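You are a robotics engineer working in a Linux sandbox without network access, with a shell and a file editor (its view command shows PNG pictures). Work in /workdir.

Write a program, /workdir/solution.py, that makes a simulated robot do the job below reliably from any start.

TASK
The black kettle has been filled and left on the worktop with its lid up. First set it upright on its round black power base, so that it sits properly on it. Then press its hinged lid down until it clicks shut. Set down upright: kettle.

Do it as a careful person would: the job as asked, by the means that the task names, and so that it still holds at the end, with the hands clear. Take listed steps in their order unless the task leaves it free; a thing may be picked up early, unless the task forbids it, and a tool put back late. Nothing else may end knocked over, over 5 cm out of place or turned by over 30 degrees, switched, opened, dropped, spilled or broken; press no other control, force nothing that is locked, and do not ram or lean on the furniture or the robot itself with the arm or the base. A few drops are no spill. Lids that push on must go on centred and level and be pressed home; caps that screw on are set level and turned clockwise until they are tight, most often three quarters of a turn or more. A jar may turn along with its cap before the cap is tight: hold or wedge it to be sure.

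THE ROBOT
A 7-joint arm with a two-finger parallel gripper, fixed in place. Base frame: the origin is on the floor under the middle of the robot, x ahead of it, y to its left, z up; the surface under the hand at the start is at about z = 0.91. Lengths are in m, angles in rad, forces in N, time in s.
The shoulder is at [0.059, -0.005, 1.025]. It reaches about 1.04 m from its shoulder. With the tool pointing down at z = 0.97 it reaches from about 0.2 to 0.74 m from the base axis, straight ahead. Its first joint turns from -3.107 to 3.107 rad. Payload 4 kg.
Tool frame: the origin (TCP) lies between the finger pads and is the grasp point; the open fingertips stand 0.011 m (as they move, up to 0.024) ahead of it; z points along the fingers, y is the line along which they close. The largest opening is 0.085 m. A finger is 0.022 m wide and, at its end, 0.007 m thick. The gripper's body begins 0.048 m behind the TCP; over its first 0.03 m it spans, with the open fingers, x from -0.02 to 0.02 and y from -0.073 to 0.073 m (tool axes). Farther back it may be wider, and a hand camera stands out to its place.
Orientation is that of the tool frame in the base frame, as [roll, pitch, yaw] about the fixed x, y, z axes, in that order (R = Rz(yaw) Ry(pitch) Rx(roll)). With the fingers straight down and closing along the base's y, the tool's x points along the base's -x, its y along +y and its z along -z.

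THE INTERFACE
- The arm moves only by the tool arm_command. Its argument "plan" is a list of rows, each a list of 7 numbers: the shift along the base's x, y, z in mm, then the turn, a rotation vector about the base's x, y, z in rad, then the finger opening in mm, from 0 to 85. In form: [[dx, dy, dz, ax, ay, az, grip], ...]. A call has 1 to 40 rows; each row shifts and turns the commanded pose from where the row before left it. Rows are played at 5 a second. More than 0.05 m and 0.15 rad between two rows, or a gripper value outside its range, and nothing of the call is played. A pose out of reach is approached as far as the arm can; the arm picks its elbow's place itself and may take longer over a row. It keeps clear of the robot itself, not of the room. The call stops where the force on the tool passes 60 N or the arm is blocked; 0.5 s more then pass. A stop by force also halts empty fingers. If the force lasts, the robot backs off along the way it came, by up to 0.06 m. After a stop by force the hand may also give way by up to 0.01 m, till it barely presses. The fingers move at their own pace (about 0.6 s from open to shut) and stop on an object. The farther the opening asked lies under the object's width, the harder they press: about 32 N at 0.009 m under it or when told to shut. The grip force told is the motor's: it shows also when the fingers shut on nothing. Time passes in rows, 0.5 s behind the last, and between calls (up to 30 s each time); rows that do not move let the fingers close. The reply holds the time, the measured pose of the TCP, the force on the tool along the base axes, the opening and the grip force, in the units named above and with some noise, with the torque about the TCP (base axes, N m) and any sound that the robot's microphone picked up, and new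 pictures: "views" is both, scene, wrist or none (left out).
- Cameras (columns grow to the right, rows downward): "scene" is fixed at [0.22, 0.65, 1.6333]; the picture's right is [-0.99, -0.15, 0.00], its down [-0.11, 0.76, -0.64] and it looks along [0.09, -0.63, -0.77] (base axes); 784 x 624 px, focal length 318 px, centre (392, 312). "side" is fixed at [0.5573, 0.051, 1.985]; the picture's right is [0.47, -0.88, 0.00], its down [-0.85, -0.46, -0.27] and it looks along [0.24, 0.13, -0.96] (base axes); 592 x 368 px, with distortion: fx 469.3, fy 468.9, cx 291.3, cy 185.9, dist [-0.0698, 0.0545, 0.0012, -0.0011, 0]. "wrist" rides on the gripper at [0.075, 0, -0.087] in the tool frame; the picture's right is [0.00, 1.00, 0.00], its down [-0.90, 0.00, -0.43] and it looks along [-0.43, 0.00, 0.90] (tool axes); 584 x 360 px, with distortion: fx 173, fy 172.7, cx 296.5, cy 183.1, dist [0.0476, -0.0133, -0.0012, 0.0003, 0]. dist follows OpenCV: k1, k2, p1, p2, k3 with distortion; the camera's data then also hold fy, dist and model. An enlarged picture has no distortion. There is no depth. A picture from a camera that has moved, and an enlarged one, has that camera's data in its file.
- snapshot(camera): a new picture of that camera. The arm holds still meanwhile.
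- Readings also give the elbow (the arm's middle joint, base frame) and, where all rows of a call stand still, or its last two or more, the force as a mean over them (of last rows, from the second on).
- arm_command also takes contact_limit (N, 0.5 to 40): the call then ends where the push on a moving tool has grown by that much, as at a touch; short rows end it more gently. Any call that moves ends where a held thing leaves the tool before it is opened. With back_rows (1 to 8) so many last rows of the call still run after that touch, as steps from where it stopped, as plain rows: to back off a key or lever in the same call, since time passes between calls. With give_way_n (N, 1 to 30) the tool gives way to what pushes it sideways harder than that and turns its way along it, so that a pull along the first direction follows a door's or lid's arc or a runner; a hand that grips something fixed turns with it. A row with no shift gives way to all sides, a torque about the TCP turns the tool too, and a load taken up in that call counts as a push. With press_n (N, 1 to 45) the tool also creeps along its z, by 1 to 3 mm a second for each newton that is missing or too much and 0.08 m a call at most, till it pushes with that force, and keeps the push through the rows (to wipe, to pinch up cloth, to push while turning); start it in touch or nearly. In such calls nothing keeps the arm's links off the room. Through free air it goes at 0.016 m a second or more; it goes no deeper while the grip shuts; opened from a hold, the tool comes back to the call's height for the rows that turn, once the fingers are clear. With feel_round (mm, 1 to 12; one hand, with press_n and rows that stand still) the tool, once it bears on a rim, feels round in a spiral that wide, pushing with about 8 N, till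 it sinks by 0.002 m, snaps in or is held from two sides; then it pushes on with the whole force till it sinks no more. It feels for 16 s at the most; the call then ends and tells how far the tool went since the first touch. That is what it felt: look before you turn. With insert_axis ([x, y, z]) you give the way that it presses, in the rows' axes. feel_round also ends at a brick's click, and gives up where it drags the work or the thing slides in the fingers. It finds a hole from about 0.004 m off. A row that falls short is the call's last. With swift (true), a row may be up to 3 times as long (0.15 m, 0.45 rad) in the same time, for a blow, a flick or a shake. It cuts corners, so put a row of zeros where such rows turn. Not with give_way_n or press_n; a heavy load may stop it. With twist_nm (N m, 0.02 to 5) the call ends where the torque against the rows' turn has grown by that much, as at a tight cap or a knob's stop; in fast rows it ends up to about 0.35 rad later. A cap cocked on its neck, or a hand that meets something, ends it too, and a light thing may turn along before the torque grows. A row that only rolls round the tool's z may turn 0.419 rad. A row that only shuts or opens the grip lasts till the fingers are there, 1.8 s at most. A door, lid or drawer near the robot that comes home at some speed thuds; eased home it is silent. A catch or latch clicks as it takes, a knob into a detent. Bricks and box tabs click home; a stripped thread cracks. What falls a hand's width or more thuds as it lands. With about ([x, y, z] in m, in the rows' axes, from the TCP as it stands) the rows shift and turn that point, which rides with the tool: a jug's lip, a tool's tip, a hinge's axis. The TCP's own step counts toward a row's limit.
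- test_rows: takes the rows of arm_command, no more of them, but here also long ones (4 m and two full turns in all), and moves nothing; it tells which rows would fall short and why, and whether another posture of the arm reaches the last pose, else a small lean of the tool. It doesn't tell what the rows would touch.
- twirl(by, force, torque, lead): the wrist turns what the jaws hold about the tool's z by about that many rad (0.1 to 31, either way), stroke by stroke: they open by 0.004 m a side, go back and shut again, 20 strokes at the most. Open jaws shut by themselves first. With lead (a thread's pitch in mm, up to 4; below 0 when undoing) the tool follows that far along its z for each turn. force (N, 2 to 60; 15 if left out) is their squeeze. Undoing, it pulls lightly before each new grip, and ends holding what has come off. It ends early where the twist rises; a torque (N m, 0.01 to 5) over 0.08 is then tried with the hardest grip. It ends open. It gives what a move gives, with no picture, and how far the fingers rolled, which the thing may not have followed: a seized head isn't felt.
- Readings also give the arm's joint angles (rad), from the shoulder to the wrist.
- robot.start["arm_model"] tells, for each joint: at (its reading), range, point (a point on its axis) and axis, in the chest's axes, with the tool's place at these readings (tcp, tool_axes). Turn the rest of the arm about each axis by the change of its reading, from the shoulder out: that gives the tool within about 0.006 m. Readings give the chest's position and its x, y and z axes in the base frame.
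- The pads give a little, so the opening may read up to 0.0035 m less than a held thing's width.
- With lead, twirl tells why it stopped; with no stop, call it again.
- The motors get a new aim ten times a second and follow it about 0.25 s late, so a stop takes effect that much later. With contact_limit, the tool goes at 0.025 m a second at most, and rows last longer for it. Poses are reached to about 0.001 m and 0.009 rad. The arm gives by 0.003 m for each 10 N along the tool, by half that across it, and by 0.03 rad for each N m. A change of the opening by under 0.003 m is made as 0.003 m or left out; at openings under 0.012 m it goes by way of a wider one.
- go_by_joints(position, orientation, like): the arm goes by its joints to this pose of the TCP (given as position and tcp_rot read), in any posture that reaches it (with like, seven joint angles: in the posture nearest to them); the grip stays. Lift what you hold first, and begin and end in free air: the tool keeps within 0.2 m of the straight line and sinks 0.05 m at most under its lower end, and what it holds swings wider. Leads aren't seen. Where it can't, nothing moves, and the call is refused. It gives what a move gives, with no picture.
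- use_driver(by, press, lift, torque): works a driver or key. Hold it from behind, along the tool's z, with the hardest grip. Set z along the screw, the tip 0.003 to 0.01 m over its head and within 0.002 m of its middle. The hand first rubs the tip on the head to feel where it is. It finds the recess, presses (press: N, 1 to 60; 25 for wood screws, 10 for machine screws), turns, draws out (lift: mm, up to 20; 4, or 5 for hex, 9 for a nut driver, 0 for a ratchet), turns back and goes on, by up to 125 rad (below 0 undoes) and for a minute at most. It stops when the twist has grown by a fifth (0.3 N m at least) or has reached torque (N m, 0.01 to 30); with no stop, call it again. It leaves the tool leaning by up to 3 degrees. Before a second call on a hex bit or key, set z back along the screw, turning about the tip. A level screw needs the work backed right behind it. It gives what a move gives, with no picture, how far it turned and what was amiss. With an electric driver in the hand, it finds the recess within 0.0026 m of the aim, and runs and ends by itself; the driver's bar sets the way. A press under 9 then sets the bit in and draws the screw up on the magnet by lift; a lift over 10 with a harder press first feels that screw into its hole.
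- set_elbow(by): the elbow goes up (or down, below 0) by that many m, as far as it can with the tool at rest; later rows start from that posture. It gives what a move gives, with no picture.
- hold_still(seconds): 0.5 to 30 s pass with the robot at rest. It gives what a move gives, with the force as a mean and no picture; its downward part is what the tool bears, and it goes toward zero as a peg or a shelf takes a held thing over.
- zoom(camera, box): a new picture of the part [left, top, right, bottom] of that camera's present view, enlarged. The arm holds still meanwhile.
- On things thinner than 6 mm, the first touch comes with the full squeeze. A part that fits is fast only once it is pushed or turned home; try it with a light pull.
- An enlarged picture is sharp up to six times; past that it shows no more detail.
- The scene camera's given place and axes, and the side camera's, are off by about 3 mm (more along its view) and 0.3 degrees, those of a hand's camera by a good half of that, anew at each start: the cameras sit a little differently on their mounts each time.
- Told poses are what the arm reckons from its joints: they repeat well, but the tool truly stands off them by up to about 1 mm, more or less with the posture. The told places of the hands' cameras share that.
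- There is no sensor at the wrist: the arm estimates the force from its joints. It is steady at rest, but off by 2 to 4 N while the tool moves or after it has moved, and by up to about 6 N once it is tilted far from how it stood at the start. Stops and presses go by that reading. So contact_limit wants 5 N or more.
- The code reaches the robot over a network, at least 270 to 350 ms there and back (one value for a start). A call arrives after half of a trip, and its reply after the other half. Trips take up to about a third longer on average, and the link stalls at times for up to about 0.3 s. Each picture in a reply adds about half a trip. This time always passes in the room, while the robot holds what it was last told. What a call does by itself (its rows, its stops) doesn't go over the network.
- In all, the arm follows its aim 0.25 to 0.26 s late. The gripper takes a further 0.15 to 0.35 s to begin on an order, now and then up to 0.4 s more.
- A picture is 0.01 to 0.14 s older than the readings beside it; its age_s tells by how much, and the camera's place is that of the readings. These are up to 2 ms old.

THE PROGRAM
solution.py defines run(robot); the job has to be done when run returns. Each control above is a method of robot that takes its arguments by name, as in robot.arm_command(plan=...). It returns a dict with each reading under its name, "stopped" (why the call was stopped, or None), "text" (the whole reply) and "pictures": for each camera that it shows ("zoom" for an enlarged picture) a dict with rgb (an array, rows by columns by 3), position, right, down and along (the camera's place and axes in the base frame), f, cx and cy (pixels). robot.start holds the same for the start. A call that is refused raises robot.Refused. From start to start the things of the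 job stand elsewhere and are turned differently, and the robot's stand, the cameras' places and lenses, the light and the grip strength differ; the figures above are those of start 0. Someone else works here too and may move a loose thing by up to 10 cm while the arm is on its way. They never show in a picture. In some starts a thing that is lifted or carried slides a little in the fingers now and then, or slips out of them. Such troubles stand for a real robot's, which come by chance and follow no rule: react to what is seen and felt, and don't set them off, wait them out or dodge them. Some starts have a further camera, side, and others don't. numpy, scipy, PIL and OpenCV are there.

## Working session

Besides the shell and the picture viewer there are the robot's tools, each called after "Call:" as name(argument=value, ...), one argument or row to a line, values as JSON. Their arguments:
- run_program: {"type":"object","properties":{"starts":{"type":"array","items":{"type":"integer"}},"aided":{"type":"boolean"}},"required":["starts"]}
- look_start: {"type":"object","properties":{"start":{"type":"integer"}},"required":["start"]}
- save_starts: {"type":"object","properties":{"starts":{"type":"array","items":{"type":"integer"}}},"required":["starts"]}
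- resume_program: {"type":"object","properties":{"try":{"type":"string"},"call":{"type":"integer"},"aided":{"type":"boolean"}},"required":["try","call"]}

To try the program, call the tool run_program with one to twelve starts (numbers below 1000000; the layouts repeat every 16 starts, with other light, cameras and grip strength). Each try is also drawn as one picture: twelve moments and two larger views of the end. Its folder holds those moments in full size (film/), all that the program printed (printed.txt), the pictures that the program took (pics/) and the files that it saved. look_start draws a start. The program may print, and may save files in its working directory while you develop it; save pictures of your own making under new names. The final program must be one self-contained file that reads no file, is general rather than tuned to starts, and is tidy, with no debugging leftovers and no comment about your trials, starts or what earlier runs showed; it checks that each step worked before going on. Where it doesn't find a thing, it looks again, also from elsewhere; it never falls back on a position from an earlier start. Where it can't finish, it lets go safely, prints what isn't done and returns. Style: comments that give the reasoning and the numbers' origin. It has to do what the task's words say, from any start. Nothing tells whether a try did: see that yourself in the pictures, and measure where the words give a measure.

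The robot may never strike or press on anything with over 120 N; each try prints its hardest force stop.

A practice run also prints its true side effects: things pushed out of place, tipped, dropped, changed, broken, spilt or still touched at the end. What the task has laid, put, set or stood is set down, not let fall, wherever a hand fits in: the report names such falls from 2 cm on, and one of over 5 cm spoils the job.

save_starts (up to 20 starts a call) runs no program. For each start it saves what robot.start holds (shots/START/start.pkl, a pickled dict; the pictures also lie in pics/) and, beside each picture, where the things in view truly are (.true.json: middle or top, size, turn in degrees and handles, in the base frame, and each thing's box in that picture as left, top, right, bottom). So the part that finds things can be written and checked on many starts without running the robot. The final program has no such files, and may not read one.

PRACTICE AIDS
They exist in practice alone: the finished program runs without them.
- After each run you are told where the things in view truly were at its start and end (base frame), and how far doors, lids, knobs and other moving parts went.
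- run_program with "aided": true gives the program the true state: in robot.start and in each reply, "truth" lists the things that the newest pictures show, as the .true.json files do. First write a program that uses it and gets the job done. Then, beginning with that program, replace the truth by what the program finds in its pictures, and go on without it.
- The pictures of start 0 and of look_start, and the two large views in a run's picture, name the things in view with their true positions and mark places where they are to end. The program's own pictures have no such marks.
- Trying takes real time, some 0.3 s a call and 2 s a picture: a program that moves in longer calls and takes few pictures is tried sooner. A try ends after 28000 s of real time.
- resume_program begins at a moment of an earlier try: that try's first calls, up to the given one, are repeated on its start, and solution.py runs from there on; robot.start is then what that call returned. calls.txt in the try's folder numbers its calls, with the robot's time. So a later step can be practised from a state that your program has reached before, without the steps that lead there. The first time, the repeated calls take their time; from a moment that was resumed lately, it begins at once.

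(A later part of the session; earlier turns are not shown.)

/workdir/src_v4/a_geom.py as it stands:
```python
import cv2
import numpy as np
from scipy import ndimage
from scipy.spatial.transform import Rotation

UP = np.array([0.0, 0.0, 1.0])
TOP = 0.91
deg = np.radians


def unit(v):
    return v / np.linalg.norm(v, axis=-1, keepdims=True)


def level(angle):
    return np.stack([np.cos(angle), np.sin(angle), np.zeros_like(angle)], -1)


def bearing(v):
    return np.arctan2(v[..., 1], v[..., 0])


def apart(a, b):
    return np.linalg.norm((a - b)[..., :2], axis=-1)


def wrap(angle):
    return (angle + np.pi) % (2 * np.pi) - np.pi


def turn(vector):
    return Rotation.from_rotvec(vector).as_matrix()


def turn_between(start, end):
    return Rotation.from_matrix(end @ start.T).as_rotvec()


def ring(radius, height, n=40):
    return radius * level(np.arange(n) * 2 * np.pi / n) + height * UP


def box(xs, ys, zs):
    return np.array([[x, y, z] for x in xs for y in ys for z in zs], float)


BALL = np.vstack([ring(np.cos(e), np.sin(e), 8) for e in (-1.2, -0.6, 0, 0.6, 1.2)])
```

```bash
cd /workdir && cat src/e_arm.py && cat src/a_geom.py && cat dev/hook.py dev/x_nolid.py dev/build.sh
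```

```text
FLOOR = 1.24
CEILING = (0.34, 0.38, 0.54, 0.60), (1.70, 1.52, 1.52, 1.41)


def aim(azimuth, pitch, roll=0.0):
    forward = level(azimuth) * np.cos(pitch) - UP * np.sin(pitch)
    across = level(azimuth - np.pi / 2)
    return np.column_stack([np.cross(across, forward), across, forward]) @ turn(roll * UP)


class Arm:
    def __init__(self, robot):
        self.robot, self.reading, self.grip, self.clicked = robot, robot.start, 85, False
        model = robot.start['arm_model']
        shoulder, elbow, wrist = np.array(model['point'])[[1, 3, 5]]
        self.shoulder = shoulder + robot.start['chest position']
        self.upper, self.fore, self.hand = map(np.linalg.norm, (elbow - shoulder, wrist - elbow, model['tcp'] - wrist))
        self.bulk = np.vstack([*hand_parts(0.085), 0.055 * BALL - self.hand * UP])
        self.cameras = {name: View(robot.start['pictures'][name], 0, []) for name in ('wrist', 'scene')}
        self.scene_skew, self.scene_error = np.zeros(2), 0.007
        self.eye = (self.cameras['wrist'].eye - self.tcp) @ self.axes
        self.eye_axes = self.cameras['wrist'].axes @ self.axes

    @property
    def tcp(self):
        return np.array(self.reading['position'])

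    @property
    def axes(self):
        return Rotation.from_euler('xyz', self.reading['tcp_rot']).as_matrix()

    @property
    def force(self):
        return np.array(self.reading['force'])

    def call(self, control, **arguments):
        reply = getattr(self.robot, control)(**arguments)
        self.reading = {**self.reading, **reply}
        self.clicked |= any(line.startswith('heard') and 'click' in line for line in reply['text'].splitlines())
        return reply

    def posture(self, tcp, axes, elbow_out=0.0):
        reach = tcp - self.hand * axes[:, 2] - self.shoulder
        length = np.linalg.norm(reach)
        if not 0.262 < length < self.upper + self.fore - 0.008:
            return None
        elbow = np.arccos((length ** 2 - self.upper ** 2 - self.fore ** 2) / (2 * self.upper * self.fore))
        lean = np.arccos(reach[2] / length) - np.arcsin(self.fore * np.sin(elbow) / length)
        upper = turn(elbow_out * reach / length) @ turn(bearing(reach) * UP) @ turn([0, lean, 0])
        shoulder = Rotation.from_matrix(upper).as_euler('ZYZ') * [1, 1, -1] if elbow_out else (bearing(reach), lean, 0)
        rest = turn([0, -elbow, 0]) @ upper.T @ axes @ turn(np.pi * UP)
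        wrists = [(np.arctan2(-s * rest[1, 2], s * rest[0, 2]), s * np.arccos(np.clip(rest[2, 2], -1, 1)),
                   np.arctan2(-s * rest[2, 1], -s * rest[2, 0])) for s in (1, -1)]
        wrist = min(wrists, key=lambda w: w[0] ** 2 + w[2] ** 2)
        return np.r_[shoulder, elbow, wrist] if abs(wrist[1]) < 1.8 else None

    def reaches(self, poses):
        return all(self.posture(*pose) is not None for pose in poses)

    def move(self, *poses, speed=0.15, grip=None, rest=1, **guard):
        self.grip = self.grip if grip is None else grip
        rows, (tcp, axes) = [], (self.tcp, self.axes)
        for next_tcp, next_axes in poses:
            shift, spin = next_tcp - tcp, turn_between(axes, next_axes)
            count = int(max(np.linalg.norm(shift), np.linalg.norm(spin) / 4) / (speed / 5)) + 1
            rows += [[*(1000 * shift / count).tolist(), *(spin / count).tolist(), self.grip]] * count
            tcp, axes = next_tcp, next_axes
        rows += [[0, 0, 0, 0, 0, 0, self.grip]] * rest
        return not any(self.call('arm_command', plan=rows[i:i + 40], **guard)['stopped'] for i in range(0, len(rows), 40))

    def shift(self, by, **how):
        return self.move((self.tcp + by, self.axes), **how)

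        self.move(grip=opening, rest=6)

    def forward(self, joints):
        model, chest = self.robot.start['arm_model'], self.robot.start['chest position']
        tcp, axes = np.array(model['tcp']), np.array(model['tool_axes']).T
        for i in reversed(range(7)):
            step = turn(np.multiply.outer(joints[..., i] - model['at'][i], model['axis'][i]))
            tcp, axes = model['point'][i] + (step @ (tcp - model['point'][i])[..., None])[..., 0], step @ axes
        return tcp + chest, axes

    def intrusion(self, tcp, axes):
        points = tcp[..., None, :] + self.bulk @ np.swapaxes(axes, -1, -2)
        height = points[..., 2]
        return np.maximum(FLOOR - height, height - np.interp(apart(points, 0), *CEILING)).max(-1).clip(0)

    def detour(self, goal):
        start = np.array(self.reading['joint angles'])
        low, high = np.array(self.robot.start['arm_model']['range']).T
        allowed = self.intrusion(*self.forward(np.array([start, goal]))).max() + 0.005
        for count in range(4):
            line = np.linspace(start, goal, count + 2)

            def stops(bends):
                return np.vstack([start, np.clip(line[1:-1] + bends.reshape(-1, 7), low + 0.05, high - 0.05), goal])

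            def misfit(bends):
                way = stops(bends)
                return np.r_[self.intrusion(*self.forward(np.linspace(way[:-1], way[1:], 9).reshape(-1, 7))), 0.005 * bends]

            bends = least_squares(misfit, np.zeros(7 * count), max_nfev=25).x if count else np.zeros(0)
            if misfit(bends)[:9 * (count + 1)].max() < allowed:
                return stops(bends)[1:]
        return []

    def swing(self, tcp, axes, elbow_out=0.0):
        like = self.posture(tcp, axes, elbow_out)
        way = [] if like is None else self.detour(like)
        for count, joints in enumerate(way, 1):
            position, orientation = (tcp, axes) if count == len(way) else self.forward(joints)
            try:
                if self.call('go_by_joints', position=position.tolist(), like=joints.tolist(),
                             orientation=Rotation.from_matrix(orientation).as_euler('xyz').tolist())['stopped']:
                    break
            except self.robot.Refused:
                break
        return self.at(tcp, axes)

    def at(self, tcp, axes):
        return np.linalg.norm(self.tcp - tcp) < 0.02 and np.linalg.norm(turn_between(self.axes, axes)) < 0.1

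    def view(self, camera, around=None, radius=0.0):
        lens = self.cameras[camera]
        if camera == 'wrist':
            lens.eye, lens.axes = self.tcp + self.axes @ self.eye, self.eye_axes @ self.axes.T
        if around is None:
            picture = self.call('snapshot', camera=camera)['pictures'][camera]
        else:
            size = lens.rgb.shape[1::-1]
            pixels = lens.project(around + radius * BALL)
            low, high = np.clip(pixels.min(0), 0, size), np.clip(pixels.max(0), 0, size)
            if (high - low).min() < 20:
                return []
            picture = self.call('zoom', camera=camera, box=[int(x) for x in (*low, *high)])['pictures']['zoom']
        parts = [part @ self.axes.T + self.tcp for part in hand_parts(self.reading['finger_gap'])]
        if camera == 'wrist':
            return [View(picture, 0.005, parts[:5])]
        joints = [self.tcp - self.hand * self.axes[:, 2], np.array(self.reading['elbow']), self.shoulder]
        parts += [np.vstack([a + 0.065 * BALL, b + 0.065 * BALL]) for a, b in zip(joints, joints[1:])]
        view = View(picture, self.scene_error, parts)
        view.centre += view.f * self.scene_skew
        return [view]

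    def views(self, around=None, radius=0.0):
        return self.view('wrist', around, radius) + self.view('scene', around, radius)
import cv2
import numpy as np
from scipy import ndimage
from scipy.optimize import least_squares
from scipy.spatial.transform import Rotation

UP = np.array([0.0, 0.0, 1.0])
TOP = 0.91
deg = np.radians


def unit(v):
    return v / np.linalg.norm(v, axis=-1, keepdims=True)


def level(angle):
    return np.stack([np.cos(angle), np.sin(angle), np.zeros_like(angle)], -1)


def bearing(v):
    return np.arctan2(v[..., 1], v[..., 0])


def apart(a, b):
    return np.linalg.norm((a - b)[..., :2], axis=-1)


def wrap(angle):
    return (angle + np.pi) % (2 * np.pi) - np.pi


def turn(vector):
    return Rotation.from_rotvec(vector).as_matrix()


def turn_between(start, end):
    return Rotation.from_matrix(end @ start.T).as_rotvec()


def ring(radius, height, n=40):
    return radius * level(np.arange(n) * 2 * np.pi / n) + height * UP


def box(xs, ys, zs):
    return np.array([[x, y, z] for x in xs for y in ys for z in zs], float)


BALL = np.vstack([ring(np.cos(e), np.sin(e), 8) for e in (-1.2, -0.6, 0, 0.6, 1.2)])


# ---- development only ----
import pickle as _pk
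np.set_printoptions(precision=1, suppress=True, linewidth=200)
_T = {}
_LOG = []
def _p(*a): _LOG.append(' '.join(str(x) for x in a))
_call, _view = Arm.call, Arm.view
_SAVED = []
def _fk(m, q, chest):
    R = np.eye(3); t = np.zeros(3); P = []
    for i in range(7):
        p = np.array(m['point'][i]) + chest; P.append(R @ p + t)
        r = turn(unit(np.array(m['axis'][i])) * (q[i] - m['at'][i])); t = t + R @ (p - r @ p); R = R @ r
    return R @ (np.array(m['tcp']) + chest) + t, R @ np.array(m['tool_axes']).T, P
def _c(self, control, **kw):
    q0 = np.array(self.reading['joint angles'])
    try: r = _call(self, control, **kw)
    except self.robot.Refused as e:
        _p('   REFUSED', control, e, np.round(kw.get('position', 0), 2).tolist(), np.round(kw.get('like', 0), 2).tolist()); raise
    if control == 'go_by_joints':
        q1 = np.array(r['joint angles']); pts = []
        for s in np.linspace(0, 1, 15):
            p, R, P = _fk(self.robot.start['arm_model'], q0 + s * (q1 - q0), np.array(self.robot.start['chest position']))
            pts += [np.vstack(hand_parts(0.085)) @ R.T + p]
        pts = np.vstack(pts); far = apart(pts, 0) > 0.42
        _p('   swing', q0, q1, 'far top %.2f low %.2f' % (pts[far, 2].max(), pts[:, 2].min()))
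    for t in r.get('truth') or []: _T.setdefault(t['name'], {}).update(t)
    if r.get('stopped'): _p('   STOP', r['stopped'][:90])
    for l in r['text'].splitlines():
        if l.startswith('heard'): _p('   ', l, r.get('time'))
    if control in ('zoom', 'snapshot'):
        _SAVED.append(dict(cam=kw['camera'], pic=r['pictures'].get('zoom') or r['pictures'][kw['camera']], p=self.tcp, R=self.axes, gap=self.reading['finger_gap'], elbow=self.reading['elbow'], time=self.reading['time'], truth=_pk.loads(_pk.dumps(_T))))
    return r
Arm.call = _c
def _true_kettle():
    k = _T['kettle']; l = _T['kettle lid']; c = np.array(k['centre'])
    R = Rotation.align_vectors([np.array(k['handles'][0]) - c, np.array(l['pivot']) - c, np.array(l['axis']) * 0.1], [[0.094, 0, 0.015], [0.030, 0, 0.101], [0, 0.1, 0]])[0].as_matrix()
    return c - R @ [0.0315, 0, 0.098], R
def _lean(R):
    y = bearing(R[:, 0]); return np.degrees([R[:, 2] @ level(y), R[:, 2] @ level(y + np.pi / 2)])
def _log(self, tag, *a):
    arm = self.arm; k, b = self.kettle, self.base; r = arm.reading
    s = '%5.1f %-9s %s' % (r['time'], tag, ' '.join(str(np.round(np.array(x) * 1.0, 2).tolist()) for x in a))
    if not a:
        s += 'K %s y%.0f ln%s s%.2f B s%.2f k-b%s' % ((k.foot * 1000).round().astype(int), np.degrees(k.yaw), _lean(k.axes), k.support, b.support, ((k.foot - b.foot) * 1000).round().astype(int))
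        if 'kettle' in _T and 'kettle base' in _T:
            c, R = _true_kettle(); B = np.r_[_T['kettle base']['top'][:2], TOP]
            s += ' | eK%s ey%.1f eB%s T k-b%s ln%s by%.0f lid%.0f' % (((k.foot - c) * 1000).round().astype(int), np.degrees(wrap(k.yaw - bearing(R[:, 0]))), ((b.foot - B)[:2] * 1000).round().astype(int), ((c - B) * 1000).round().astype(int), _lean(R), _T['kettle base']['yaw'], _T['kettle lid']['now'])
        s += ' n%d' % getattr(b, 'seen', 0) * (tag == 'hold') + ' | F%s g%.1f/%.0f' % (np.round(r['force']).astype(int), r['finger_gap'] * 1000, r['grip_force'])
        if tag in ('ready', 'hold', 'swivelled', 'pushed'): s += ' q%s' % np.array(r['joint angles'])
    if _SAVED: _SAVED[-1].setdefault('tag', tag); _SAVED[-1].setdefault('skew', arm.scene_skew)
    _p(s)
Job.log = _log
_run = run
def run(robot):
    try: _run(robot)
    finally:
        _pk.dump(_SAVED, open('data.pkl', 'wb')); open('log.txt', 'w').write('\n'.join(_LOG) + '\n')

Job.shut_lid = lambda self: (_ for _ in ()).throw(Unfinished('stop'))
cd /workdir; cat src/[a-f]_*.py dev/hook.py $1 > solution.py; python3 -c "import solution"
```

```bash
cd /workdir && cat src/b_shapes.py src/c_view.py src/d_find.py
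```

```text
HANDLE = np.array([(60, 178), (80, 181), (98, 180), (114, 172), (121, 158), (125, 113),
                   (126, 71), (119, 53), (104, 43), (74, 38)]) / 1000
BAR = 0.011
HINGE = np.array([0.0615, 0, 0.199])
LID_UP = deg(82)
RIM, SEAT = 0.023, 0.017


def kettle_parts(lid):
    body = np.vstack([ring(r, z) for r, z in ((76, 0), (78, 4), (78, 16), (60.5, 191), (57, 196))])
    spout = np.vstack([box([x], (-y, y), [z]) for x, y, z in ((-75, 4, 199), (-52, 25, 198), (-64, 5, 165))])
    switch = box((97, 125), (-11.5, 11.5), (20, 25)) @ turn(deg(-60) * UP).T
    plate = np.vstack([ring(58, 198.5), ring(58, 201), [(-13, 0, 213)]])
    plate[:, 0] = np.maximum(plate[:, 0], -42)
    knob = np.vstack([ring(11, 217, 16), ring(11, 225, 16)]) + (-13, 0, 0)
    hoops = [ring(BAR, 0, 16) @ turn([0, np.arctan2(dr, dz), 0]).T + (r, 0, z)
             for (r, z), (dr, dz) in zip(HANDLE, np.gradient(HANDLE, axis=0))]
    return ([p / 1000 for p in (body, spout, switch)]
            + [(p / 1000 - HINGE) @ turn([0, lid, 0]).T + HINGE for p in (plate, knob)]
            + [np.vstack(pair) for pair in zip(hoops, hoops[1:])])


def base_parts():
    return [np.vstack([ring(r, z, 48) for r, z in ((90, 0), (90, 12), (88.5, 23))]) / 1000]


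def hand_parts(gap):
    g = 1000 * gap
    tip = 24.5 - 13.5 * (g / 85) ** 2.6
    parts = []
    for side in (-1, 1):
        pad = np.vstack([box((-11, 11), (g / 2, g / 2 + 7), [tip]),
                         box((-11, 11), (g / 2, g / 2 + 13), (tip - 7, tip - 38))])
        link = np.vstack([box((-w, w), [y], [z]) for w, y, z in (
            (19, g / 2, tip - 40), (13, g / 2 + 13, tip - 36), (13, g / 2 + 29, tip - 48),
            (13, 62 + g / 12, -60 - 0.3 * g), (13, 40, -95), (19, 6, -80))])
        parts += [pad * [1, side, 1], link * [1, side, 1]]
    parts += [np.vstack([box((-20, 20), (-20, 20), [-48]), box((-30, 30), (-42, 42), (-80, -105))]),
              box((-54, -30), (-22, 22), (-122, -82)),
              np.vstack([box((64, 97), (-13, 13), (-112, -82)), box([30], (-8, 8), (-126, -114))]),
              box((30, 76), (-46, 46), (-170, -135)),
              np.vstack([ring(42, -100, 12), ring(42, -260, 12)])]
    return [p / 1000 for p in parts]


class View:
    def __init__(self, picture, mount_error, robot_parts):
        self.eye = np.array(picture['position'], float)
        self.axes = np.array([picture['right'], picture['down'], picture['along']], float)
        self.f = picture['f']
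        self.centre = np.array([picture['cx'], picture['cy']], float) - 0.5
        self.mount_error = mount_error
        rgb = np.ascontiguousarray(picture['rgb'])
        if 'dist' in picture:
            (cx, cy), f = self.centre, self.f
            lens = np.array([[f, 0, cx], [0, picture.get('fy', f), cy], [0, 0, 1]])
            rgb = cv2.undistort(rgb, lens, np.array(picture['dist'], float), None,
                                np.array([[f, 0, cx], [0, f, cy], [0, 0, 1]]))
        self.rgb = rgb
        hidden = ndimage.binary_opening(rgb.max(2) == 0, np.ones((3, 3))).astype(np.uint8) if 'dist' in picture else np.zeros(rgb.shape[:2], np.uint8)
        for part in robot_parts:
            if self.depth(part).max() > 0.01:
                cv2.fillConvexPoly(hidden, cv2.convexHull(self.project(part).astype(np.int32)), 1)
        hidden = cv2.dilate(hidden, np.ones((5, 5), np.uint8))
        self.log = np.log(cv2.GaussianBlur(rgb.astype(np.float32), (0, 0), 0.9) + 10)
        self.log[hidden > 0] = np.nan
        self.tone = self.log @ np.float32([2.0, 0.0, -1.3])

    def depth(self, points):
        return (points - self.eye) @ self.axes[2]

    def project(self, points):
        local = (points - self.eye) @ self.axes.T
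        return self.centre + self.f * local[..., :2] / np.maximum(local[..., 2:], 0.005)

    def sample(self, pixels, image=None):
        image = self.tone if image is None else image
        flat = pixels.reshape(-1, 2)
        values = ndimage.map_coordinates(image, flat.T[::-1], order=1, cval=np.nan)
        return values.reshape(pixels.shape[:-1])


class Thing:
    def __init__(self, parts, foot, axes):
        self.parts, self.foot, self.axes = parts, np.array(foot, float), axes
        self.pivot = np.zeros(3)
        self.support = 0.0

    def copy(self):
        return Thing(self.parts, self.foot, self.axes)

    def placed(self):
        return [p @ self.axes.T + self.foot for p in self.parts]

    @property
    def yaw(self):
        return bearing(self.axes[:, 0])

    @property
    def tilt(self):
        return np.arccos(min(1.0, self.axes[2, 2]))

    def pose(self, local):
        return self.foot + self.axes @ local[0], self.axes @ local[1]


def outline(view, things, spacing=0.005):
    hulls, found = [], []
    for index, thing in enumerate(things):
        for part in thing.placed():
            if view.depth(part).min() < 0.01:
                part = part[view.depth(part) > 0.01]
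                if len(part) < 4:
                    continue
            pixels = view.project(part)
            a = cv2.convexHull(pixels.astype(np.float32), returnPoints=False)[:, 0]
            b = np.roll(a, -1)
            normal = unit((pixels[b] - pixels[a]) @ [[0, -1], [1, 0]] + 1e-9)
            hulls.append((normal, (normal * pixels[a]).sum(1)))
            length = np.linalg.norm(pixels[b] - pixels[a], axis=1) * view.depth(part[a]) / view.f
            run = np.r_[0, np.cumsum(length)]
            at = np.arange(spacing / 2, run[-1], spacing)
            edge = np.searchsorted(run, at) - 1
            share = ((at - run[edge]) / length[edge])[:, None]
            found.append(np.column_stack([part[a[edge]] * (1 - share) + part[b[edge]] * share,
                                          normal[edge], np.full(len(edge), index)]))
    if not found:
        return np.zeros((0, 3)), np.zeros((0, 2)), np.zeros(0, int)
    found = np.vstack(found)
    points, normals = found[:, :3], found[:, 3:5]
    outside = view.project(points) + normals * (0.002 * view.f / view.depth(points))[:, None]
    keep = np.isfinite(view.sample(outside))
    for normal, offset in hulls:
        keep &= (outside @ normal.T - offset).max(1) > 0
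    return points[keep], normals[keep], found[keep, 5].astype(int)


def find_edges(view, points, normals, reach):
    scale = view.f / view.depth(points)
    steps = np.linspace(-reach, reach, 25)
    half = np.maximum(1.0, scale * max(0.0008, reach / 10))[:, None, None] * normals[:, None]
    along = (0.0015 * scale)[:, None, None] * (normals @ [[0, 1], [-1, 0]])[:, None]
    line = view.project(points)[:, None] + (scale[:, None] * steps)[..., None] * normals[:, None]
    rise = sum(view.sample(line + half + k * along) - view.sample(line - half + k * along) for k in (-1, 0, 1)) / 3
    rise = np.nan_to_num(np.maximum(rise, -0.4 * rise))
    peak = (rise[:, 1:-1] >= rise[:, :-2]) & (rise[:, 1:-1] > rise[:, 2:])
    best = 1 + (peak * rise[:, 1:-1] * np.exp(-(steps[1:-1] / reach) ** 2)).argmax(1)
    before, at, after = (rise[np.arange(len(best)), best + k] for k in (-1, 0, 1))
    offset = steps[best] + (steps[1] - steps[0]) * np.clip(0.5 * (after - before) / (2 * at - before - after + 1e-6), -0.5, 0.5)
    return offset, peak.any(1) * np.clip((at - 0.04) / 0.2, 0, 1)


def fit(things, slack, views, others=(), reaches=(0.012, 0.012, 0.008, 0.006, 0.004, 0.003, 0.003)):
    n = 6 * len(things)
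    sigma = np.r_[np.ravel(slack), np.repeat([v.mount_error for v in views], 2)]
    moved = np.zeros(len(sigma))
    centres = [v.centre for v in views]
    for reach in reaches:
        rows, errors, strengths, owners, heights = [np.zeros((0, len(sigma)))], [[]], [[]], [[]], [[]]
        for k, view in enumerate(views):
            view.centre = centres[k] + view.f * moved[n + 2 * k:n + 2 * k + 2]
            points, normals, owner = outline(view, [*things, *others])
            points, normals, owner = (a[owner < len(things)] for a in (points, normals, owner))
            if len(points):
                offset, strength = find_edges(view, points, normals, reach)
                depth = view.depth(points)
                slope = ((view.project(points) - view.centre) * normals).sum(1) / view.f
                outward = np.column_stack([normals, -slope]) @ view.axes
                row = np.zeros((len(points), len(sigma)))
                for i, thing in enumerate(things):
                    row[:, 6 * i:6 * i + 6] = (owner == i)[:, None] * np.hstack([outward, np.cross(points - thing.foot - thing.axes @ thing.pivot, outward)])
                row[:, n + 2 * k:n + 2 * k + 2] = normals * depth[:, None]
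                rows.append(row), errors.append(offset), strengths.append(strength), owners.append(owner), heights.append(points[:, 2])
            view.centre = centres[k]
        rows, errors, strengths, owners, heights = map(np.concatenate, (rows, errors, strengths, owners, heights))
        step = np.zeros(len(sigma))
        for width in (reach, reach / 2, reach / 3, reach / 3):
            weight = strengths / (1 + ((errors - rows @ step) / width) ** 2) ** 2 / 0.003 ** 2
            information = (rows.T * weight) @ rows + np.diag(sigma ** -2.0)
            step = np.linalg.solve(information, (rows.T * weight) @ errors - moved / sigma ** 2)
        moved += step
        for i, thing in enumerate(things):
            pivot = thing.foot + thing.axes @ thing.pivot + step[6 * i:6 * i + 3]
            thing.axes = turn(step[6 * i + 3:6 * i + 6]) @ thing.axes
            thing.foot = pivot - thing.axes @ thing.pivot
    agree = strengths * np.exp(-((errors - rows @ step) / 0.0015) ** 2)
    doubt = np.sqrt(np.diag(np.linalg.inv(information)))
    for i, thing in enumerate(things):
        thing.support = agree[owners == i].sum() / ((owners == i).sum() + 10)
        top = (owners == i) & (heights > thing.foot[2] + 0.235)
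        thing.top_support = agree[top].sum() / (top.sum() + 3)
        thing.seen = (owners == i).sum()
        thing.doubt = doubt[6 * i:6 * i + 6]
    return moved[n:].reshape(-1, 2)


def best_fit(guesses, slack, views, others=(), **how):
    for guess in guesses:
        fit([guess], [slack], views, others, **how)
    return max(guesses, key=lambda guess: guess.support)


STANDING = (0.05, 0.05, 1e-4, 1e-4, 1e-4, 0.5)
LYING = (0.05, 0.05, 1e-4, 1e-4, 1e-4, 1e-4)
RAISED = (0.02, 0.02, 0.003, 0.04, 0.04, 0.2)
FINE = (0.008, 0.006, 0.005, 0.004, 0.003, 0.003)


def kettle_at(foot, yaw, lid, base=None):
    away = 1.0 if base is None else apart(foot, base.foot)
    height, axes = 0.0, turn(yaw * UP)
    if away < 0.09:
        height = SEAT if away < 0.011 else RIM
    elif away < 0.166:
        tilt = np.arctan2(RIM, away - 0.01)
        height, axes = 0.078 * np.sin(tilt), turn(tilt * level(bearing(foot - base.foot) + np.pi / 2)) @ axes
    return Thing(kettle_parts(lid), np.r_[foot[:2], TOP + height], axes)


def refit(kettle, views, base):
    if kettle.foot[2] < TOP + 0.001:
        return fit([kettle], [STANDING], views)
    return fit([kettle], [RAISED], views, [base], reaches=FINE)


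def contrast(view, inside, outside):
    rise = view.sample(view.project(outside)) - view.sample(view.project(inside))
    return np.nan_to_num(np.clip(rise, -0.3, 0.4)) * (view.depth(inside) > 0.02)


def plane(middle, half, step=0.01):
    span = np.arange(-half, half + step / 2, step)
    return middle + np.stack(np.meshgrid(span, span, [0.0], indexing='ij'), -1)[:, :, 0]


def likely_places(views, profile, grid, count):
    angle, radius, height = np.array(profile, float).T
    score = 0
    for view in views:
        places = grid[..., None, :]
        outward = level(bearing(view.eye - places) + deg(angle))
        edge = places + radius[:, None] * outward + height[:, None] * UP
        sight = unit(view.eye - edge)
        across = 0.011 * unit(outward - sight * (outward * sight).sum(-1, keepdims=True))
        score = score + contrast(view, edge - across, edge + across).mean(-1)
    peaks = np.argwhere(score == ndimage.maximum_filter(score, 7))
    return grid[tuple(peaks[np.argsort(-score[tuple(peaks.T)])[:count]].T)]


def search_base(views, grid, others=()):
    profile = [(a, 0.09, 0.023 * (abs(a) > 90)) for a in range(-180, 180, 15)]
    found = [Thing(base_parts(), place, np.eye(3)) for place in likely_places(views, profile, grid, 5)]
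    return best_fit(found, LYING, views, others)


def best_match(views, candidates, shifts, width):
    tried = []
    for thing in candidates:
        score = np.zeros(len(shifts))
        for view in views:
            points, normals, _ = outline(view, [thing], 1.7 * width)
            moved, across = points + shifts[:, None], width * normals @ view.axes[:2]
            score += contrast(view, moved - across, moved + across).sum(1) / (len(points) + 10)
        thing.foot = thing.foot + shifts[score.argmax()]
        tried.append((score.max(), thing))
    return max(tried, key=lambda pair: pair[0])[1]


def search_kettle(views, grid, lid, base=None, last=None):
    profile = [(a, 0.079 - 0.1 * z, z) for a in (-90, 90) for z in np.linspace(0.02, 0.18, 7)]
    profile += [(a, 0.078, 0) for a in range(-60, 61, 20)] + [(a, 0.06, 0.196) for a in range(120, 241, 30)]
    shifts = box(*[np.linspace(-0.02, 0.02, 9)] * 2, [0])
    if base is not None:
        grid = grid + RIM * UP * (apart(grid, base.foot) < 0.13)[..., None]
    found = [best_match(views, [kettle_at(place, yaw, lid, base) for yaw in deg(np.arange(0, 360, 10))], shifts, 0.006)
             for place in likely_places(views, profile, grid, 3)]
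    if last is not None:
        found.append(kettle_at(last.foot, last.yaw, lid, base))
    for kettle in found:
        refit(kettle, views, base)
    return max(found, key=lambda kettle: kettle.support)


def cord_on_seat(view, base):
    grid = plane(base.foot + SEAT * UP, 0.07, 0.001)
    edges = ndimage.gaussian_gradient_magnitude(view.sample(view.project(grid), view.log[..., 1]), 1.2)
    points = grid[(apart(grid, base.foot) < 0.06) & (edges > 0.04)]
    if len(points) < 300:
        return None
    near = points[apart(points, 0) <= np.median(apart(points, 0))]
    return near.mean(0), np.cross(UP, np.linalg.eigh(np.cov(points.T))[1][:, -1])


class Worktop:
    def __init__(self, views, base, kettle):
        grid = plane(base.foot, 0.6)
        self.corner = grid[0, 0]
        away = np.linalg.norm(grid - base.foot, axis=-1)
        votes = np.zeros(away.shape)
        for view in views:
            pixels = view.project(grid)
            red, green, blue = (view.sample(pixels, view.log[..., k]) for k in range(3))
            covered = np.zeros(view.tone.shape, np.uint8)
            for part in kettle.placed():
                cv2.fillConvexPoly(covered, cv2.convexHull(view.project(part).astype(np.int32)), 1)
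            seen = np.isfinite(red) & (view.depth(grid) > 0.05) & (view.sample(pixels, covered.astype(np.float32)) == 0)
            look = np.stack([red, red - green, green - blue], -1)
            usual = look[seen & (away > 0.1) & (away < 0.25)]
            if len(usual) > 200:
                for k in (0, 1):
                    usual = usual[usual[:, k] >= np.median(usual[:, k])]
                off = look - np.median(usual, 0)
                votes += seen * np.where((off[..., 0] > -0.55) & (off[..., 2] - off[..., 1] < 0.13), 1, -1)
        free = (votes > 0) | (away < 0.1) | (np.linalg.norm((grid - kettle.foot)[..., :2], axis=-1) < 0.14)
        free = ndimage.median_filter(free, 5)
        self.room = 0.01 * (ndimage.distance_transform_edt(free) - ndimage.distance_transform_edt(~free))

    def clearance(self, points):
        cells = (points - self.corner)[..., :2] / 0.01
        return ndimage.map_coordinates(self.room, np.moveaxis(cells, -1, 0), order=1, mode='nearest')
```

```bash
cd /workdir && ls; ls runs 2>/dev/null | tail -40; cat dev/sweep.sh dev/show.sh dev/brief.py dev/s1.py; grep -n "cord" -A25 src_v4/f_job.py | sed -n 1,5p; sed -n '/def plan_route/,/return best/p' src_v4/f_job.py
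```

```text
dev
m.png
m1.png
m_scene.png
m_side.png
pics
runs
shots
solution.py
src
src_old
src_v2
src_v3
src_v4
start0
tab.py
035_start18
035_start29
035_start30
035_start37
036_start32
036_start35
036_start39
036_start40
036_start41
036_start42
037_start40
037_start43
037_start52
038_start101
038_start102
038_start103
038_start104
038_start105
038_start106
038_start107
038_start108
039_start109
039_start110
039_start111
039_start112
039_start113
039_start114
039_start115
039_start116
040_start105
041_start105
042_start0
042_start13
042_start2
043_start109
043_start13
044_start13
044_start14
044_start2
044_start45
for d in /workdir/runs/$1*; do echo "== $(basename $d)"; grep -E 'route|hold|down|STOP' $d/log.txt | grep -v 'as much as' | sed -E 's/ +/ /g; s/\[ /[/g; s/ K \[[^]]*\]//; s/ ln[^T]*T k-b/ /; s/ lid[0-9]+//; s/ n[0-9]+ \|//; s/ q\[.*//; s/ hold//' | awk -F'[][]' '{split($2,a," "); if ($0 ~ /route|STOP|down/ || a[1]*a[1]+a[2]*a[2]<2500) print substr($0,1,90)}'; done
# usage: show.sh RUN [pattern]
for d in /workdir/runs/$1*; do echo "== $d"; sed -E 's/ k-b\[[^]]*\] \|/ |/; s/  +/ /g; s/\[ /[/g; s/ lid82//; s/K \[[^]]*\] //; s/ ln\[[^]]*\] s/ s/' $d/log.txt $d/printed.txt 2>/dev/null | grep -E "${2:-.}" | cut -c1-170; done
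import sys,glob,re
for pat in sys.argv[1:]:
  for d in sorted(glob.glob(f'/workdir/runs/{pat}*')):
    L=open(d+'/log.txt').read().splitlines(); out=[]; holds=0
    for i,l in enumerate(L):
        w=l.split()
        if not w or w[0]=='swing': continue
        if w[0]=='STOP':
            if 'as much as was asked' not in l: out.append('STOP(%s)'%l.split(':')[1][:22])
        elif w[0]=='REFUSED': out.append('R')
        elif w[0].startswith('heard'): out.append(' '.join(w[1:]))
        elif w[1]=='hold': holds+=1; out.append('h')
        elif w[1] in('find','kettle','ready'): out.append(w[1][0])
        elif w[1] in('down','base'):
            m=re.search(r'k-b(\[[^]]*\])',l); t=re.search(r'T k-b(\[[^]]*\]) ln(\[[^]]*\])',l); s=re.search(r' s([\d.]+) B s([\d.]+)',l); ln=re.search(r' ln(\[[^]]*\])',l)
            out.append('%s@%.0f%s'%(w[1],float(w[0]),re.sub(r'\s+',' ',m[1]+ln[1]+(' T'+t[1]+t[2] if t else '')).replace('[ ','[')))
        elif w[1] in ('survey','swivelled','pushed'): out.append(w[1])
        else: out.append(' '.join(w[1:]))
    print('==',d.split('/')[-1],re.sub(r'(h )+',lambda m:'h%d '%(len(m[0])//2),' '.join(out)),open(d+'/printed.txt').read().strip())
from h import *
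D=load(sys.argv[1]); t0,t1=float(sys.argv[2]),float(sys.argv[3]); nc=int(sys.argv[4]) if len(sys.argv)>4 else 4
S=[d for d in D if t0<=d['time']<=t1]
mosaic([d['pic']['rgb'][:,:,::-1].copy() for d in S],nc,labels=['%s %.0f'%(d['cam'],d['time']) for d in S])
46:        self.kettle = self.base = self.worktop = self.cord = self.hold = self.kettle_views = None
47-        self.lid, self.placings, self.presses = LID_UP, 0, 0
48-
49-    def log(self, *a):
50-        pass
    def plan_route(self):
        base = self.base
        outward = bearing(base.foot)
        extent = np.vstack([ring(0.078, 0, 16), 0.125 * level(deg([-60.0])), [(0.137, 0, 0), (0.16, -0.02, 0), (0.18, 0.06, 0), (0.16, 0.12, 0)]])
        height = CARRY if self.cord is None else SWEEP
        best = (np.inf, None)
        for yaw in outward + deg(np.arange(80, 151, 5)):
            goal = upright(base.foot, yaw, height)
            if not (self.liftable(goal) and self.arm.reaches([goal.pose(behind_lid(LID_UP, 0.045)), goal.pose(PRESS)])):
                continue
            for entry in outward + np.pi + deg(np.arange(-90, 41, 10)):
                for bend in deg([0, -25, 25, -50, 50]):
                    via = upright(base.foot + 0.06 * level(entry + bend), yaw, height)
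                    gate = upright(via.foot + 0.15 * level(entry), yaw, CARRY)
                    way = leg(self.kettle, gate, 0.04) + leg(gate, via, 0.04) + leg(via, goal, 0.04)
                    room = self.worktop.clearance(np.array([k.foot + extent @ k.axes.T for k in way]))
                    cost = 0.1 * (np.clip(0.04 - room, 0, 0.08) ** 2).sum() + 1e-3 * (yaw - outward - deg(115)) ** 2 + 1e-4 * bend ** 2
                    if self.cord is not None:
                        aside = np.array([k.foot - self.cord[0] for k in way[-6:-2]]) @ self.cord[1]
                        cost += 2 * min((np.maximum(0.055 - side * aside, 0) ** 2).mean() for side in (-1, 1))
                    best = min(best, (cost, [gate, via, goal]), key=lambda plan: plan[0])
        if best[1] is None:
            raise Unfinished('the base stands out of reach')
        gate, via, goal = best[1]
        if self.cord is None:
            return gate, via, goal
        side = np.sign(wrap(bearing(via.foot - base.foot) - outward))
        return gate, via, upright(base.foot + 0.024 * level(outward + side * deg(57)), goal.yaw, height), goal

    @property
    def holding(self):
        return self.hold is not None and self.arm.reading['grip_force'] > 6 and self.arm.reading['finger_gap'] > 0.039

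    def follow(self):
        kettle, arm = self.kettle, self.arm
        kettle.axes = arm.axes @ self.hold[1].T
        kettle.foot = arm.tcp - kettle.axes @ self.hold[0]

    def check_hold(self):
        kettle, base, arm = self.kettle, self.base, self.arm
        self.follow()
        if not self.holding:
            self.log('lost')
            return False
        views = arm.view('scene', (kettle.foot + base.foot) / 2 + 0.12 * UP, 0.2 + apart(kettle.foot, base.foot) / 3)
        pinch = arm.tcp + arm.axes @ LIFT[1].T @ (GRIP_POINT - LIFT[0])
        pivot = np.array([GRIP_POINT[0], 0, self.hold[0][2]])
        swung = [turn(angle * UP) @ kettle.axes for angle in deg(np.arange(-30, 31, 2))]
        guesses = [Thing(kettle.parts, pinch - axes @ pivot, axes) for axes in (kettle.axes, *swung)]
        guesses = guesses[0], best_match(views, guesses[1:], box([0], [0], np.arange(-0.03, 0.007, 0.003)), 0.003)
        for guess in guesses:
            guess.pivot = pivot
        seen = best_fit(guesses, HELD, views, reaches=FINE[1:])
        if seen.support > 0.3:
            kettle.foot, kettle.axes = seen.foot, seen.axes
            self.hold = (arm.tcp - kettle.foot) @ kettle.axes, kettle.axes.T @ arm.axes
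        kettle.support = seen.support
        nudged = best_fit([base.copy()], NUDGED, views, [kettle])
        if nudged.support > 0.3:
            base.foot = nudged.foot
        base.support, base.seen = nudged.support, nudged.seen
        self.base_gone = seen.support > 0.3 and nudged.support < 0.2 and nudged.seen > 25
        self.log('hold')
        slid, swung = self.hold[0][2] - LIFT[0][2], np.linalg.norm(turn_between(LIFT[1], self.hold[1]))
        return seen.support > 0.2 and slid < 0.03 and swung < deg(35) and not self.base_gone

    def carry(self, goal, hop):
        arm, kettle, height = self.arm, self.kettle, goal.foot[2] - TOP
        way = leg(kettle, goal)
        for part in np.array_split(way, -(-len(way) // hop)):
            if goal.foot[2] - kettle.foot[2] > 0.008 or kettle.tilt > deg(4):
                arm.move(upright(kettle.foot, kettle.yaw, height).pose(self.hold), speed=0.03, rest=3)
                if not self.check_hold():
                    return False
            arm.move(*[k.pose(self.hold) for k in (upright(kettle.foot, kettle.yaw, height), *part)], speed=0.04, rest=3)
            if not self.check_hold():
                return False
        return True

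    def place(self):
        arm, kettle, base = self.arm, self.kettle, self.base
        gate, *inward = self.plan_route()
        self.log('route', *[np.r_[(k.foot - base.foot)[:2] * 1000, np.degrees(k.yaw)].astype(int) for k in (gate, *inward[:-1])], self.cord is not None)
        planned, askew = base.foot, apart(kettle.foot, base.foot) < OVERLAP
        if not self.approach(LIFT_ENTRY, 47, deg(55) * (apart(base.foot, 0) > FAR)):
            return
        arm.move(kettle.pose(LIFT), grip=49, rest=3, speed=0.1)
        arm.set_grip(39)
        self.hold, self.base_gone, picked = LIFT, False, upright(kettle.foot, kettle.yaw, CARRY)
        arm.shift((TOP + CARRY - kettle.foot[2]) * UP, speed=0.02, rest=3)

        def shifted(stop):
            return upright(stop.foot + base.foot - planned, stop.yaw, stop.foot[2] - TOP)

        over = (self.check_hold() and self.carry(gate, 3) and not askew
                and all(self.carry(shifted(stop), 2) for stop in inward))
        near = 0.003 if self.cord is None else 0.006
        for _ in range(2):
            if over and (apart(kettle.foot, base.foot) > near or kettle.tilt > deg(1)):
                over = self.carry(upright(base.foot, kettle.yaw, SWEEP), 2)
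        self.placings += over
        if self.holding:
            back = [shifted(gate)] * bool(0.05 * (not self.base_gone) < apart(kettle.foot, base.foot) < OVERLAP)
            for stop in back + [picked] * bool(self.base_gone and not askew):
                arm.move(*[k.pose(self.hold) for k in leg(kettle, stop)], speed=0.04)
                self.follow()
        self.put_down()

    def put_down(self):
        arm = self.arm
        if self.holding:
            arm.shift(-0.06 * UP, speed=0.01, contact_limit=9)
        self.follow()
        self.log('down')
        self.hold = None
        arm.set_grip(max(49, 1000 * arm.reading['finger_gap'] + 4))
        unrolled = arm.tcp, arm.axes @ LIFT[1].T @ LIFT_ENTRY[1]
        if not arm.move(unrolled, speed=0.1, grip=47):
            arm.move(unrolled, speed=0.1)
        self.withdraw()

    def shut_lid(self):
        arm, kettle = self.arm, self.kettle
        if self.presses == 3:
            raise Unfinished('the lid does not click shut')
        start = behind_lid(LID_UP, 0.045) if self.lid else (PRESS[0] + 0.05 * UP, PRESS[1])
        if not self.get_ready(start, 0):
            return
        self.presses += 1
        knob, axes = kettle.pose(PRESS)
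        arm.move(kettle.pose(start), speed=0.1)
        if self.lid:
            arm.move(*[kettle.pose(behind_lid(deg(a), 0.022)) for a in (82, 70, 60, 50, 40, 30)], speed=0.03, contact_limit=10)
        self.log('pushed')
        arm.move((knob + 0.015 * UP, axes), speed=0.05, rest=3)
        rest = arm.force[2]
        arm.shift(-0.03 * UP, speed=0.01, contact_limit=6)
        depth = 0.0
        while not arm.clicked and arm.force[2] - rest < 46 and arm.tcp[2] > knob[2] - 0.03 and depth < 0.07:
            arm.shift(-0.003 * UP, speed=0.01, rest=2)
            depth += 0.003
        self.log('pressed', arm.clicked, (arm.tcp[2] - knob[2]) * 1000, arm.force[2] - rest, depth * 1000)
        arm.shift((depth + 0.03) * UP, speed=0.05)
        arm.move(backed((arm.tcp, arm.axes), 0.2))


def run(robot):
    job = Job(robot)
    try:
        job.draw_in()
        for _ in range(12):
            job.look()
            if not job.seated():
                job.place() if job.liftable(job.kettle) else job.swivel()
            elif job.lid or not job.arm.clicked:
                job.shut_lid()
            else:
                print('Done; lean %.1f' % np.degrees(job.kettle.tilt))
                return
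        raise Unfinished('too many attempts')
    except (Unfinished, robot.Refused) as why:
        if job.hold is not None:
            job.put_down()
        print('Not done:', why)
```

```bash
cd /workdir && grep -H route runs/03[6-9]*/log.txt runs/04*/log.txt | grep -i "true\|1.0$" | cut -c1-150; sh dev/sweep.sh 044_start14; sh dev/sweep.sh 044_start45; sh dev/sweep.sh 044_start2; sh dev/sweep.sh 044_start13; cat dev/h.py
```

```text
runs/036_start32/log.txt: 22.2 route     [-162.0, 132.0, 120.0] [-46.0, 37.0, 120.0] [16.0, 17.0, 120.0] 1.0
runs/036_start32/log.txt:180.1 route     [-153.0, 137.0, 106.0] [-54.0, 24.0, 106.0] [16.0, 17.0, 106.0] 1.0
runs/039_start109/log.txt: 22.4 route     [-150.0, 145.0, 90.0] [-43.0, 41.0, 90.0] [17.0, 16.0, 90.0] 1.0
runs/039_start110/log.txt: 22.7 route     [-71.0, 197.0, 129.0] [-20.0, 56.0, 129.0] [16.0, 17.0, 129.0] 1.0
runs/039_start112/log.txt: 26.2 route     [-162.0, 132.0, 105.0] [-46.0, 37.0, 105.0] [16.0, 17.0, 105.0] 1.0
runs/039_start112/log.txt:210.0 route     [-162.0, 133.0, 105.0] [-46.0, 38.0, 105.0] [16.0, 17.0, 105.0] 1.0
runs/039_start112/log.txt:259.8 route     [-162.0, 133.0, 105.0] [-46.0, 38.0, 105.0] [16.0, 17.0, 105.0] 1.0
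runs/039_start114/log.txt: 23.5 route     [-85.0, 187.0, 126.0] [-6.0, 59.0, 126.0] [15.0, 18.0, 126.0] 1.0
runs/043_start109/log.txt: 23.2 route     [-123.0, 169.0, 125.0] [-35.0, 48.0, 125.0] [17.0, 16.0, 120.0] 1.0
runs/043_start13/log.txt: 23.2 route     [-129.0, 160.0, 121.0] [-21.0, 55.0, 121.0] [17.0, 16.0, 116.0] 1.0
runs/043_start13/log.txt:212.6 route     [-151.0, 145.0, 126.0] [-43.0, 41.0, 126.0] [17.0, 16.0, 121.0] 1.0
runs/044_start13/log.txt: 22.6 route     [-129.0, 160.0, 116.0] [-21.0, 55.0, 116.0] [5.0, 23.0, 116.0] 1.0
runs/044_start14/log.txt: 23.5 route     [-173.0, 86.0, 104.0] [-59.0, -10.0, 104.0] [9.0, -22.0, 104.0] 1.0
runs/044_start14/log.txt:124.8 route     [-148.0, 142.0, 139.0] [-53.0, 26.0, 139.0] [4.0, 23.0, 139.0] 1.0
runs/044_start14/log.txt:235.8 route     [-186.0, 88.0, 87.0] [-59.0, 7.0, 87.0] [-5.0, -23.0, 87.0] 1.0
runs/044_start2/log.txt: 23.5 route     [-52.0, 199.0, 131.0] [3.0, 59.0, 131.0] [15.0, 18.0, 131.0] 1.0
runs/044_start45/log.txt: 22.2 route     [-123.0, 169.0, 120.0] [-35.0, 48.0, 120.0] [5.0, 23.0, 120.0] 1.0
== 044_start14
 23.5 route [-173.0, 86.0, 104.0] [-59.0, -10.0, 104.0] [9.0, -22.0, 104.0] 1.0
 99.2 down y108 [-148 314 2] ln[1.6 0.8] by66 | F[1 0 -12] g44.4/22
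124.8 route [-148.0, 142.0, 139.0] [-53.0, 26.0, 139.0] [4.0, 23.0, 139.0] 1.0
188.8 y138 [-22 33 23] ln[-0.6 0.3] by96 F[-1 1 -15] g44.4/22
210.4 down y109 [-169 357 0] ln[0.4 -0. ] by96 | F[0 1 -11] g44.7/21
235.8 route [-186.0, 88.0, 87.0] [-59.0, 7.0, 87.0] [-5.0, -23.0, 87.0] 1.0
305.2 y87 [-39 -4 34] ln[0.3 -0.1] by96 F[0 0 -13] g44.7/24
309.4 y87 [-11 -21 34] ln[0.1 0.2] by96 F[0 1 -13] g44.4/24
314.4 y98 [-15 -13 32] ln[0.8 -1.2] by96 F[1 -1 -12] g44.4/23
318.6 y113 [-18 -12 36] ln[2.5 -4.1] by97 F[-1 -1 -13] g42.9/13
322.6 down y113 [-19 -15 27] ln[5. -4.6] by97 | F[0 2 -11] g42.3/12
== 044_start45
 22.2 route [-123.0, 169.0, 120.0] [-35.0, 48.0, 120.0] [5.0, 23.0, 120.0] 1.0
 80.2 y117 [-26 39 25] ln[-1. -0.9] by64 F[3 2 -15] g46.4/19
 83.0 y124 [7 39 27] ln[0.6 1.8] by64 F[2 0 -15] g46.4/20
 86.7 y114 [15 24 27] ln[0. 2.4] by64 F[1 0 -13] g46.7/20
 90.9 y98 [19 0 20] ln[1.4 3.1] by65 F[1 2 -11] g46.0/19
 95.2 down y98 [13 -4 21] ln[3.5 2.2] by65 | F[2 2 -7] g44.8/16
== 044_start2
 23.5 route [-52.0, 199.0, 131.0] [3.0, 59.0, 131.0] [15.0, 18.0, 131.0] 1.0
 79.8 y133 [12 38 29] ln[-0.1 1.2] by55 F[-1 0 -12] g45.6/20
 82.7 y134 [18 24 28] ln[-0.1 1.1] by55 F[2 2 -14] g45.6/19
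 86.5 y125 [21 19 30] ln[0.7 2.4] by55 F[0 2 -12] g45.6/20
 92.0 y110 [7 15 30] ln[0.1 1.1] by64 F[1 1 -14] g46.1/20
 94.9 y111 [1 9 29] ln[0.1 0.6] by68 F[1 3 -14] g46.1/21
 97.6 y112 [-2 5 30] ln[0.5 -0.1] by71 F[0 2 -13] g46.1/20
101.6 down y112 [0 5 18] ln[1.4 0.2] by71 | F[1 2 -7] g45.6/20
== 044_start13
 22.6 route [-129.0, 160.0, 116.0] [-21.0, 55.0, 116.0] [5.0, 23.0, 116.0] 1.0
 81.1 y116 [-5 39 30] ln[0.1 0.2] by52 F[-1 3 -16] g45.1/20
 83.7 y116 [2 28 29] ln[-0.4 -0.5] by52 F[-2 4 -15] g45.1/20
 87.7 y106 [9 16 29] ln[0.5 1.3] by52 F[-1 4 -15] g45.1/20
 91.7 y97 [18 4 22] ln[1.3 2.3] by53 F[0 5 -12] g44.9/19
 94.1 y97 [15 4 22] ln[1.9 1.2] by54 F[-1 4 -13] g44.9/19
 STOP stopped in row 7: the arm was blocked; the commanded pose is now the measured one
 97.5 y100 [7 3 20] ln[2.8 0. ] by57 F[-3 4 -9] g44.4/17
100.0 y101 [4 7 19] ln[0.7 -0.6] by60 F[0 4 -13] g43.7/18
102.6 y103 [0 6 17] ln[0.5 -0.6] by63 F[0 2 -12] g43.2/18
108.0 down y103 [1 5 18] ln[2. 0.4] by63 | F[-2 3 -8] g43.2/17
import sys,pickle,glob,time,json,copy
sys.path.insert(0,'/workdir/dev')
for f in ('src/a_geom.py','src/b_shapes.py','src/c_view.py','src/d_find.py','src/e_arm.py','src/f_job.py'): exec(open('/workdir/'+f).read())
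from mos import mosaic
from kin import Kin
np.set_printoptions(precision=3,suppress=True,linewidth=200)
def data(s): return pickle.load(open(glob.glob(f'/workdir/runs/01[34]_start{s}/data.pkl')[0],'rb'))
def mkview(pic,cam,p,R,gap,q=None,K=None):
    parts=[x@R.T+p for x in hand_parts(gap)]
    if cam=='wrist': parts=parts[:5]
    elif K is not None:
        P=K.fk(q)[2]; ch=[p-0.26*R[:,2],P[5],P[3],P[1]]
        parts+=[np.vstack([a+0.065*BALL,b+0.065*BALL]) for a,b in zip(ch,ch[1:])]
    return View(pic,0.005 if cam=='wrist' else 0.007,parts)
def kin_of(s): return Kin(pickle.load(open(f'/workdir/shots/{s}/start.pkl','rb'))['arm_model'])
def dview(d,K): return mkview(d['pic'],d['cam'],d['p'],d['R'],d.get('gap',0.085),d['q'],K)
def tk(T):
    k=T['kettle']; a=deg(k['yaw']); c=np.array(k['centre'])-0.0315*level(a); c[2]=k['centre'][2]-0.098
    return Thing(kettle_parts(deg(T['kettle lid']['now'])),c,turn(a*UP))
def tb(T): return Thing(base_parts(),np.r_[T['kettle base']['top'][:2],0.91],np.eye(3))
def draw(v,things,shift=(0,0),up=1):
    c=v.centre; v.centre=c+v.f*np.array(shift); im=v.rgb[:,:,::-1].copy(); im[np.isnan(v.tone)]//=2
    if up!=1: im=cv2.resize(im,None,fx=up,fy=up,interpolation=cv2.INTER_CUBIC)
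    P,N,o=outline(v,things,0.004)
    for u in v.project(P): cv2.circle(im,tuple(int(x) for x in np.round(((u+.5)*up-.5)*16)),14,(0,255,0),-1,cv2.LINE_AA,4)
    v.centre=c; return im

def load(run): return pickle.load(open(glob.glob(f'/workdir/runs/{run}*/data.pkl')[0],'rb'))
SHOULDER=np.array([0.059,-0.005,1.025])
def vw(d):
    parts=[x@d['R'].T+d['p'] for x in hand_parts(d['gap'])]
    if d['cam']=='wrist': return View(d['pic'],0.005,parts[:5])
    J=[d['p']-0.31*d['R'][:,2],np.array(d['elbow']),SHOULDER]
    return View(d['pic'],0.007,parts+[np.vstack([a+0.065*BALL,b+0.065*BALL]) for a,b in zip(J,J[1:])])
def tk6(T):
    k=T['kettle']; l=T['kettle lid']; c=np.array(k['centre'])
    R=Rotation.align_vectors([np.array(k['handles'][0])-c,np.array(l['pivot'])-c,np.array(l['axis'])*0.1],[[0.094,0,0.015],[0.030,0,0.101],[0,0.1,0]])[0].as_matrix()
    return Thing(kettle_parts(deg(l['now'])),c-R@[0.0315,0,0.098],R)
```

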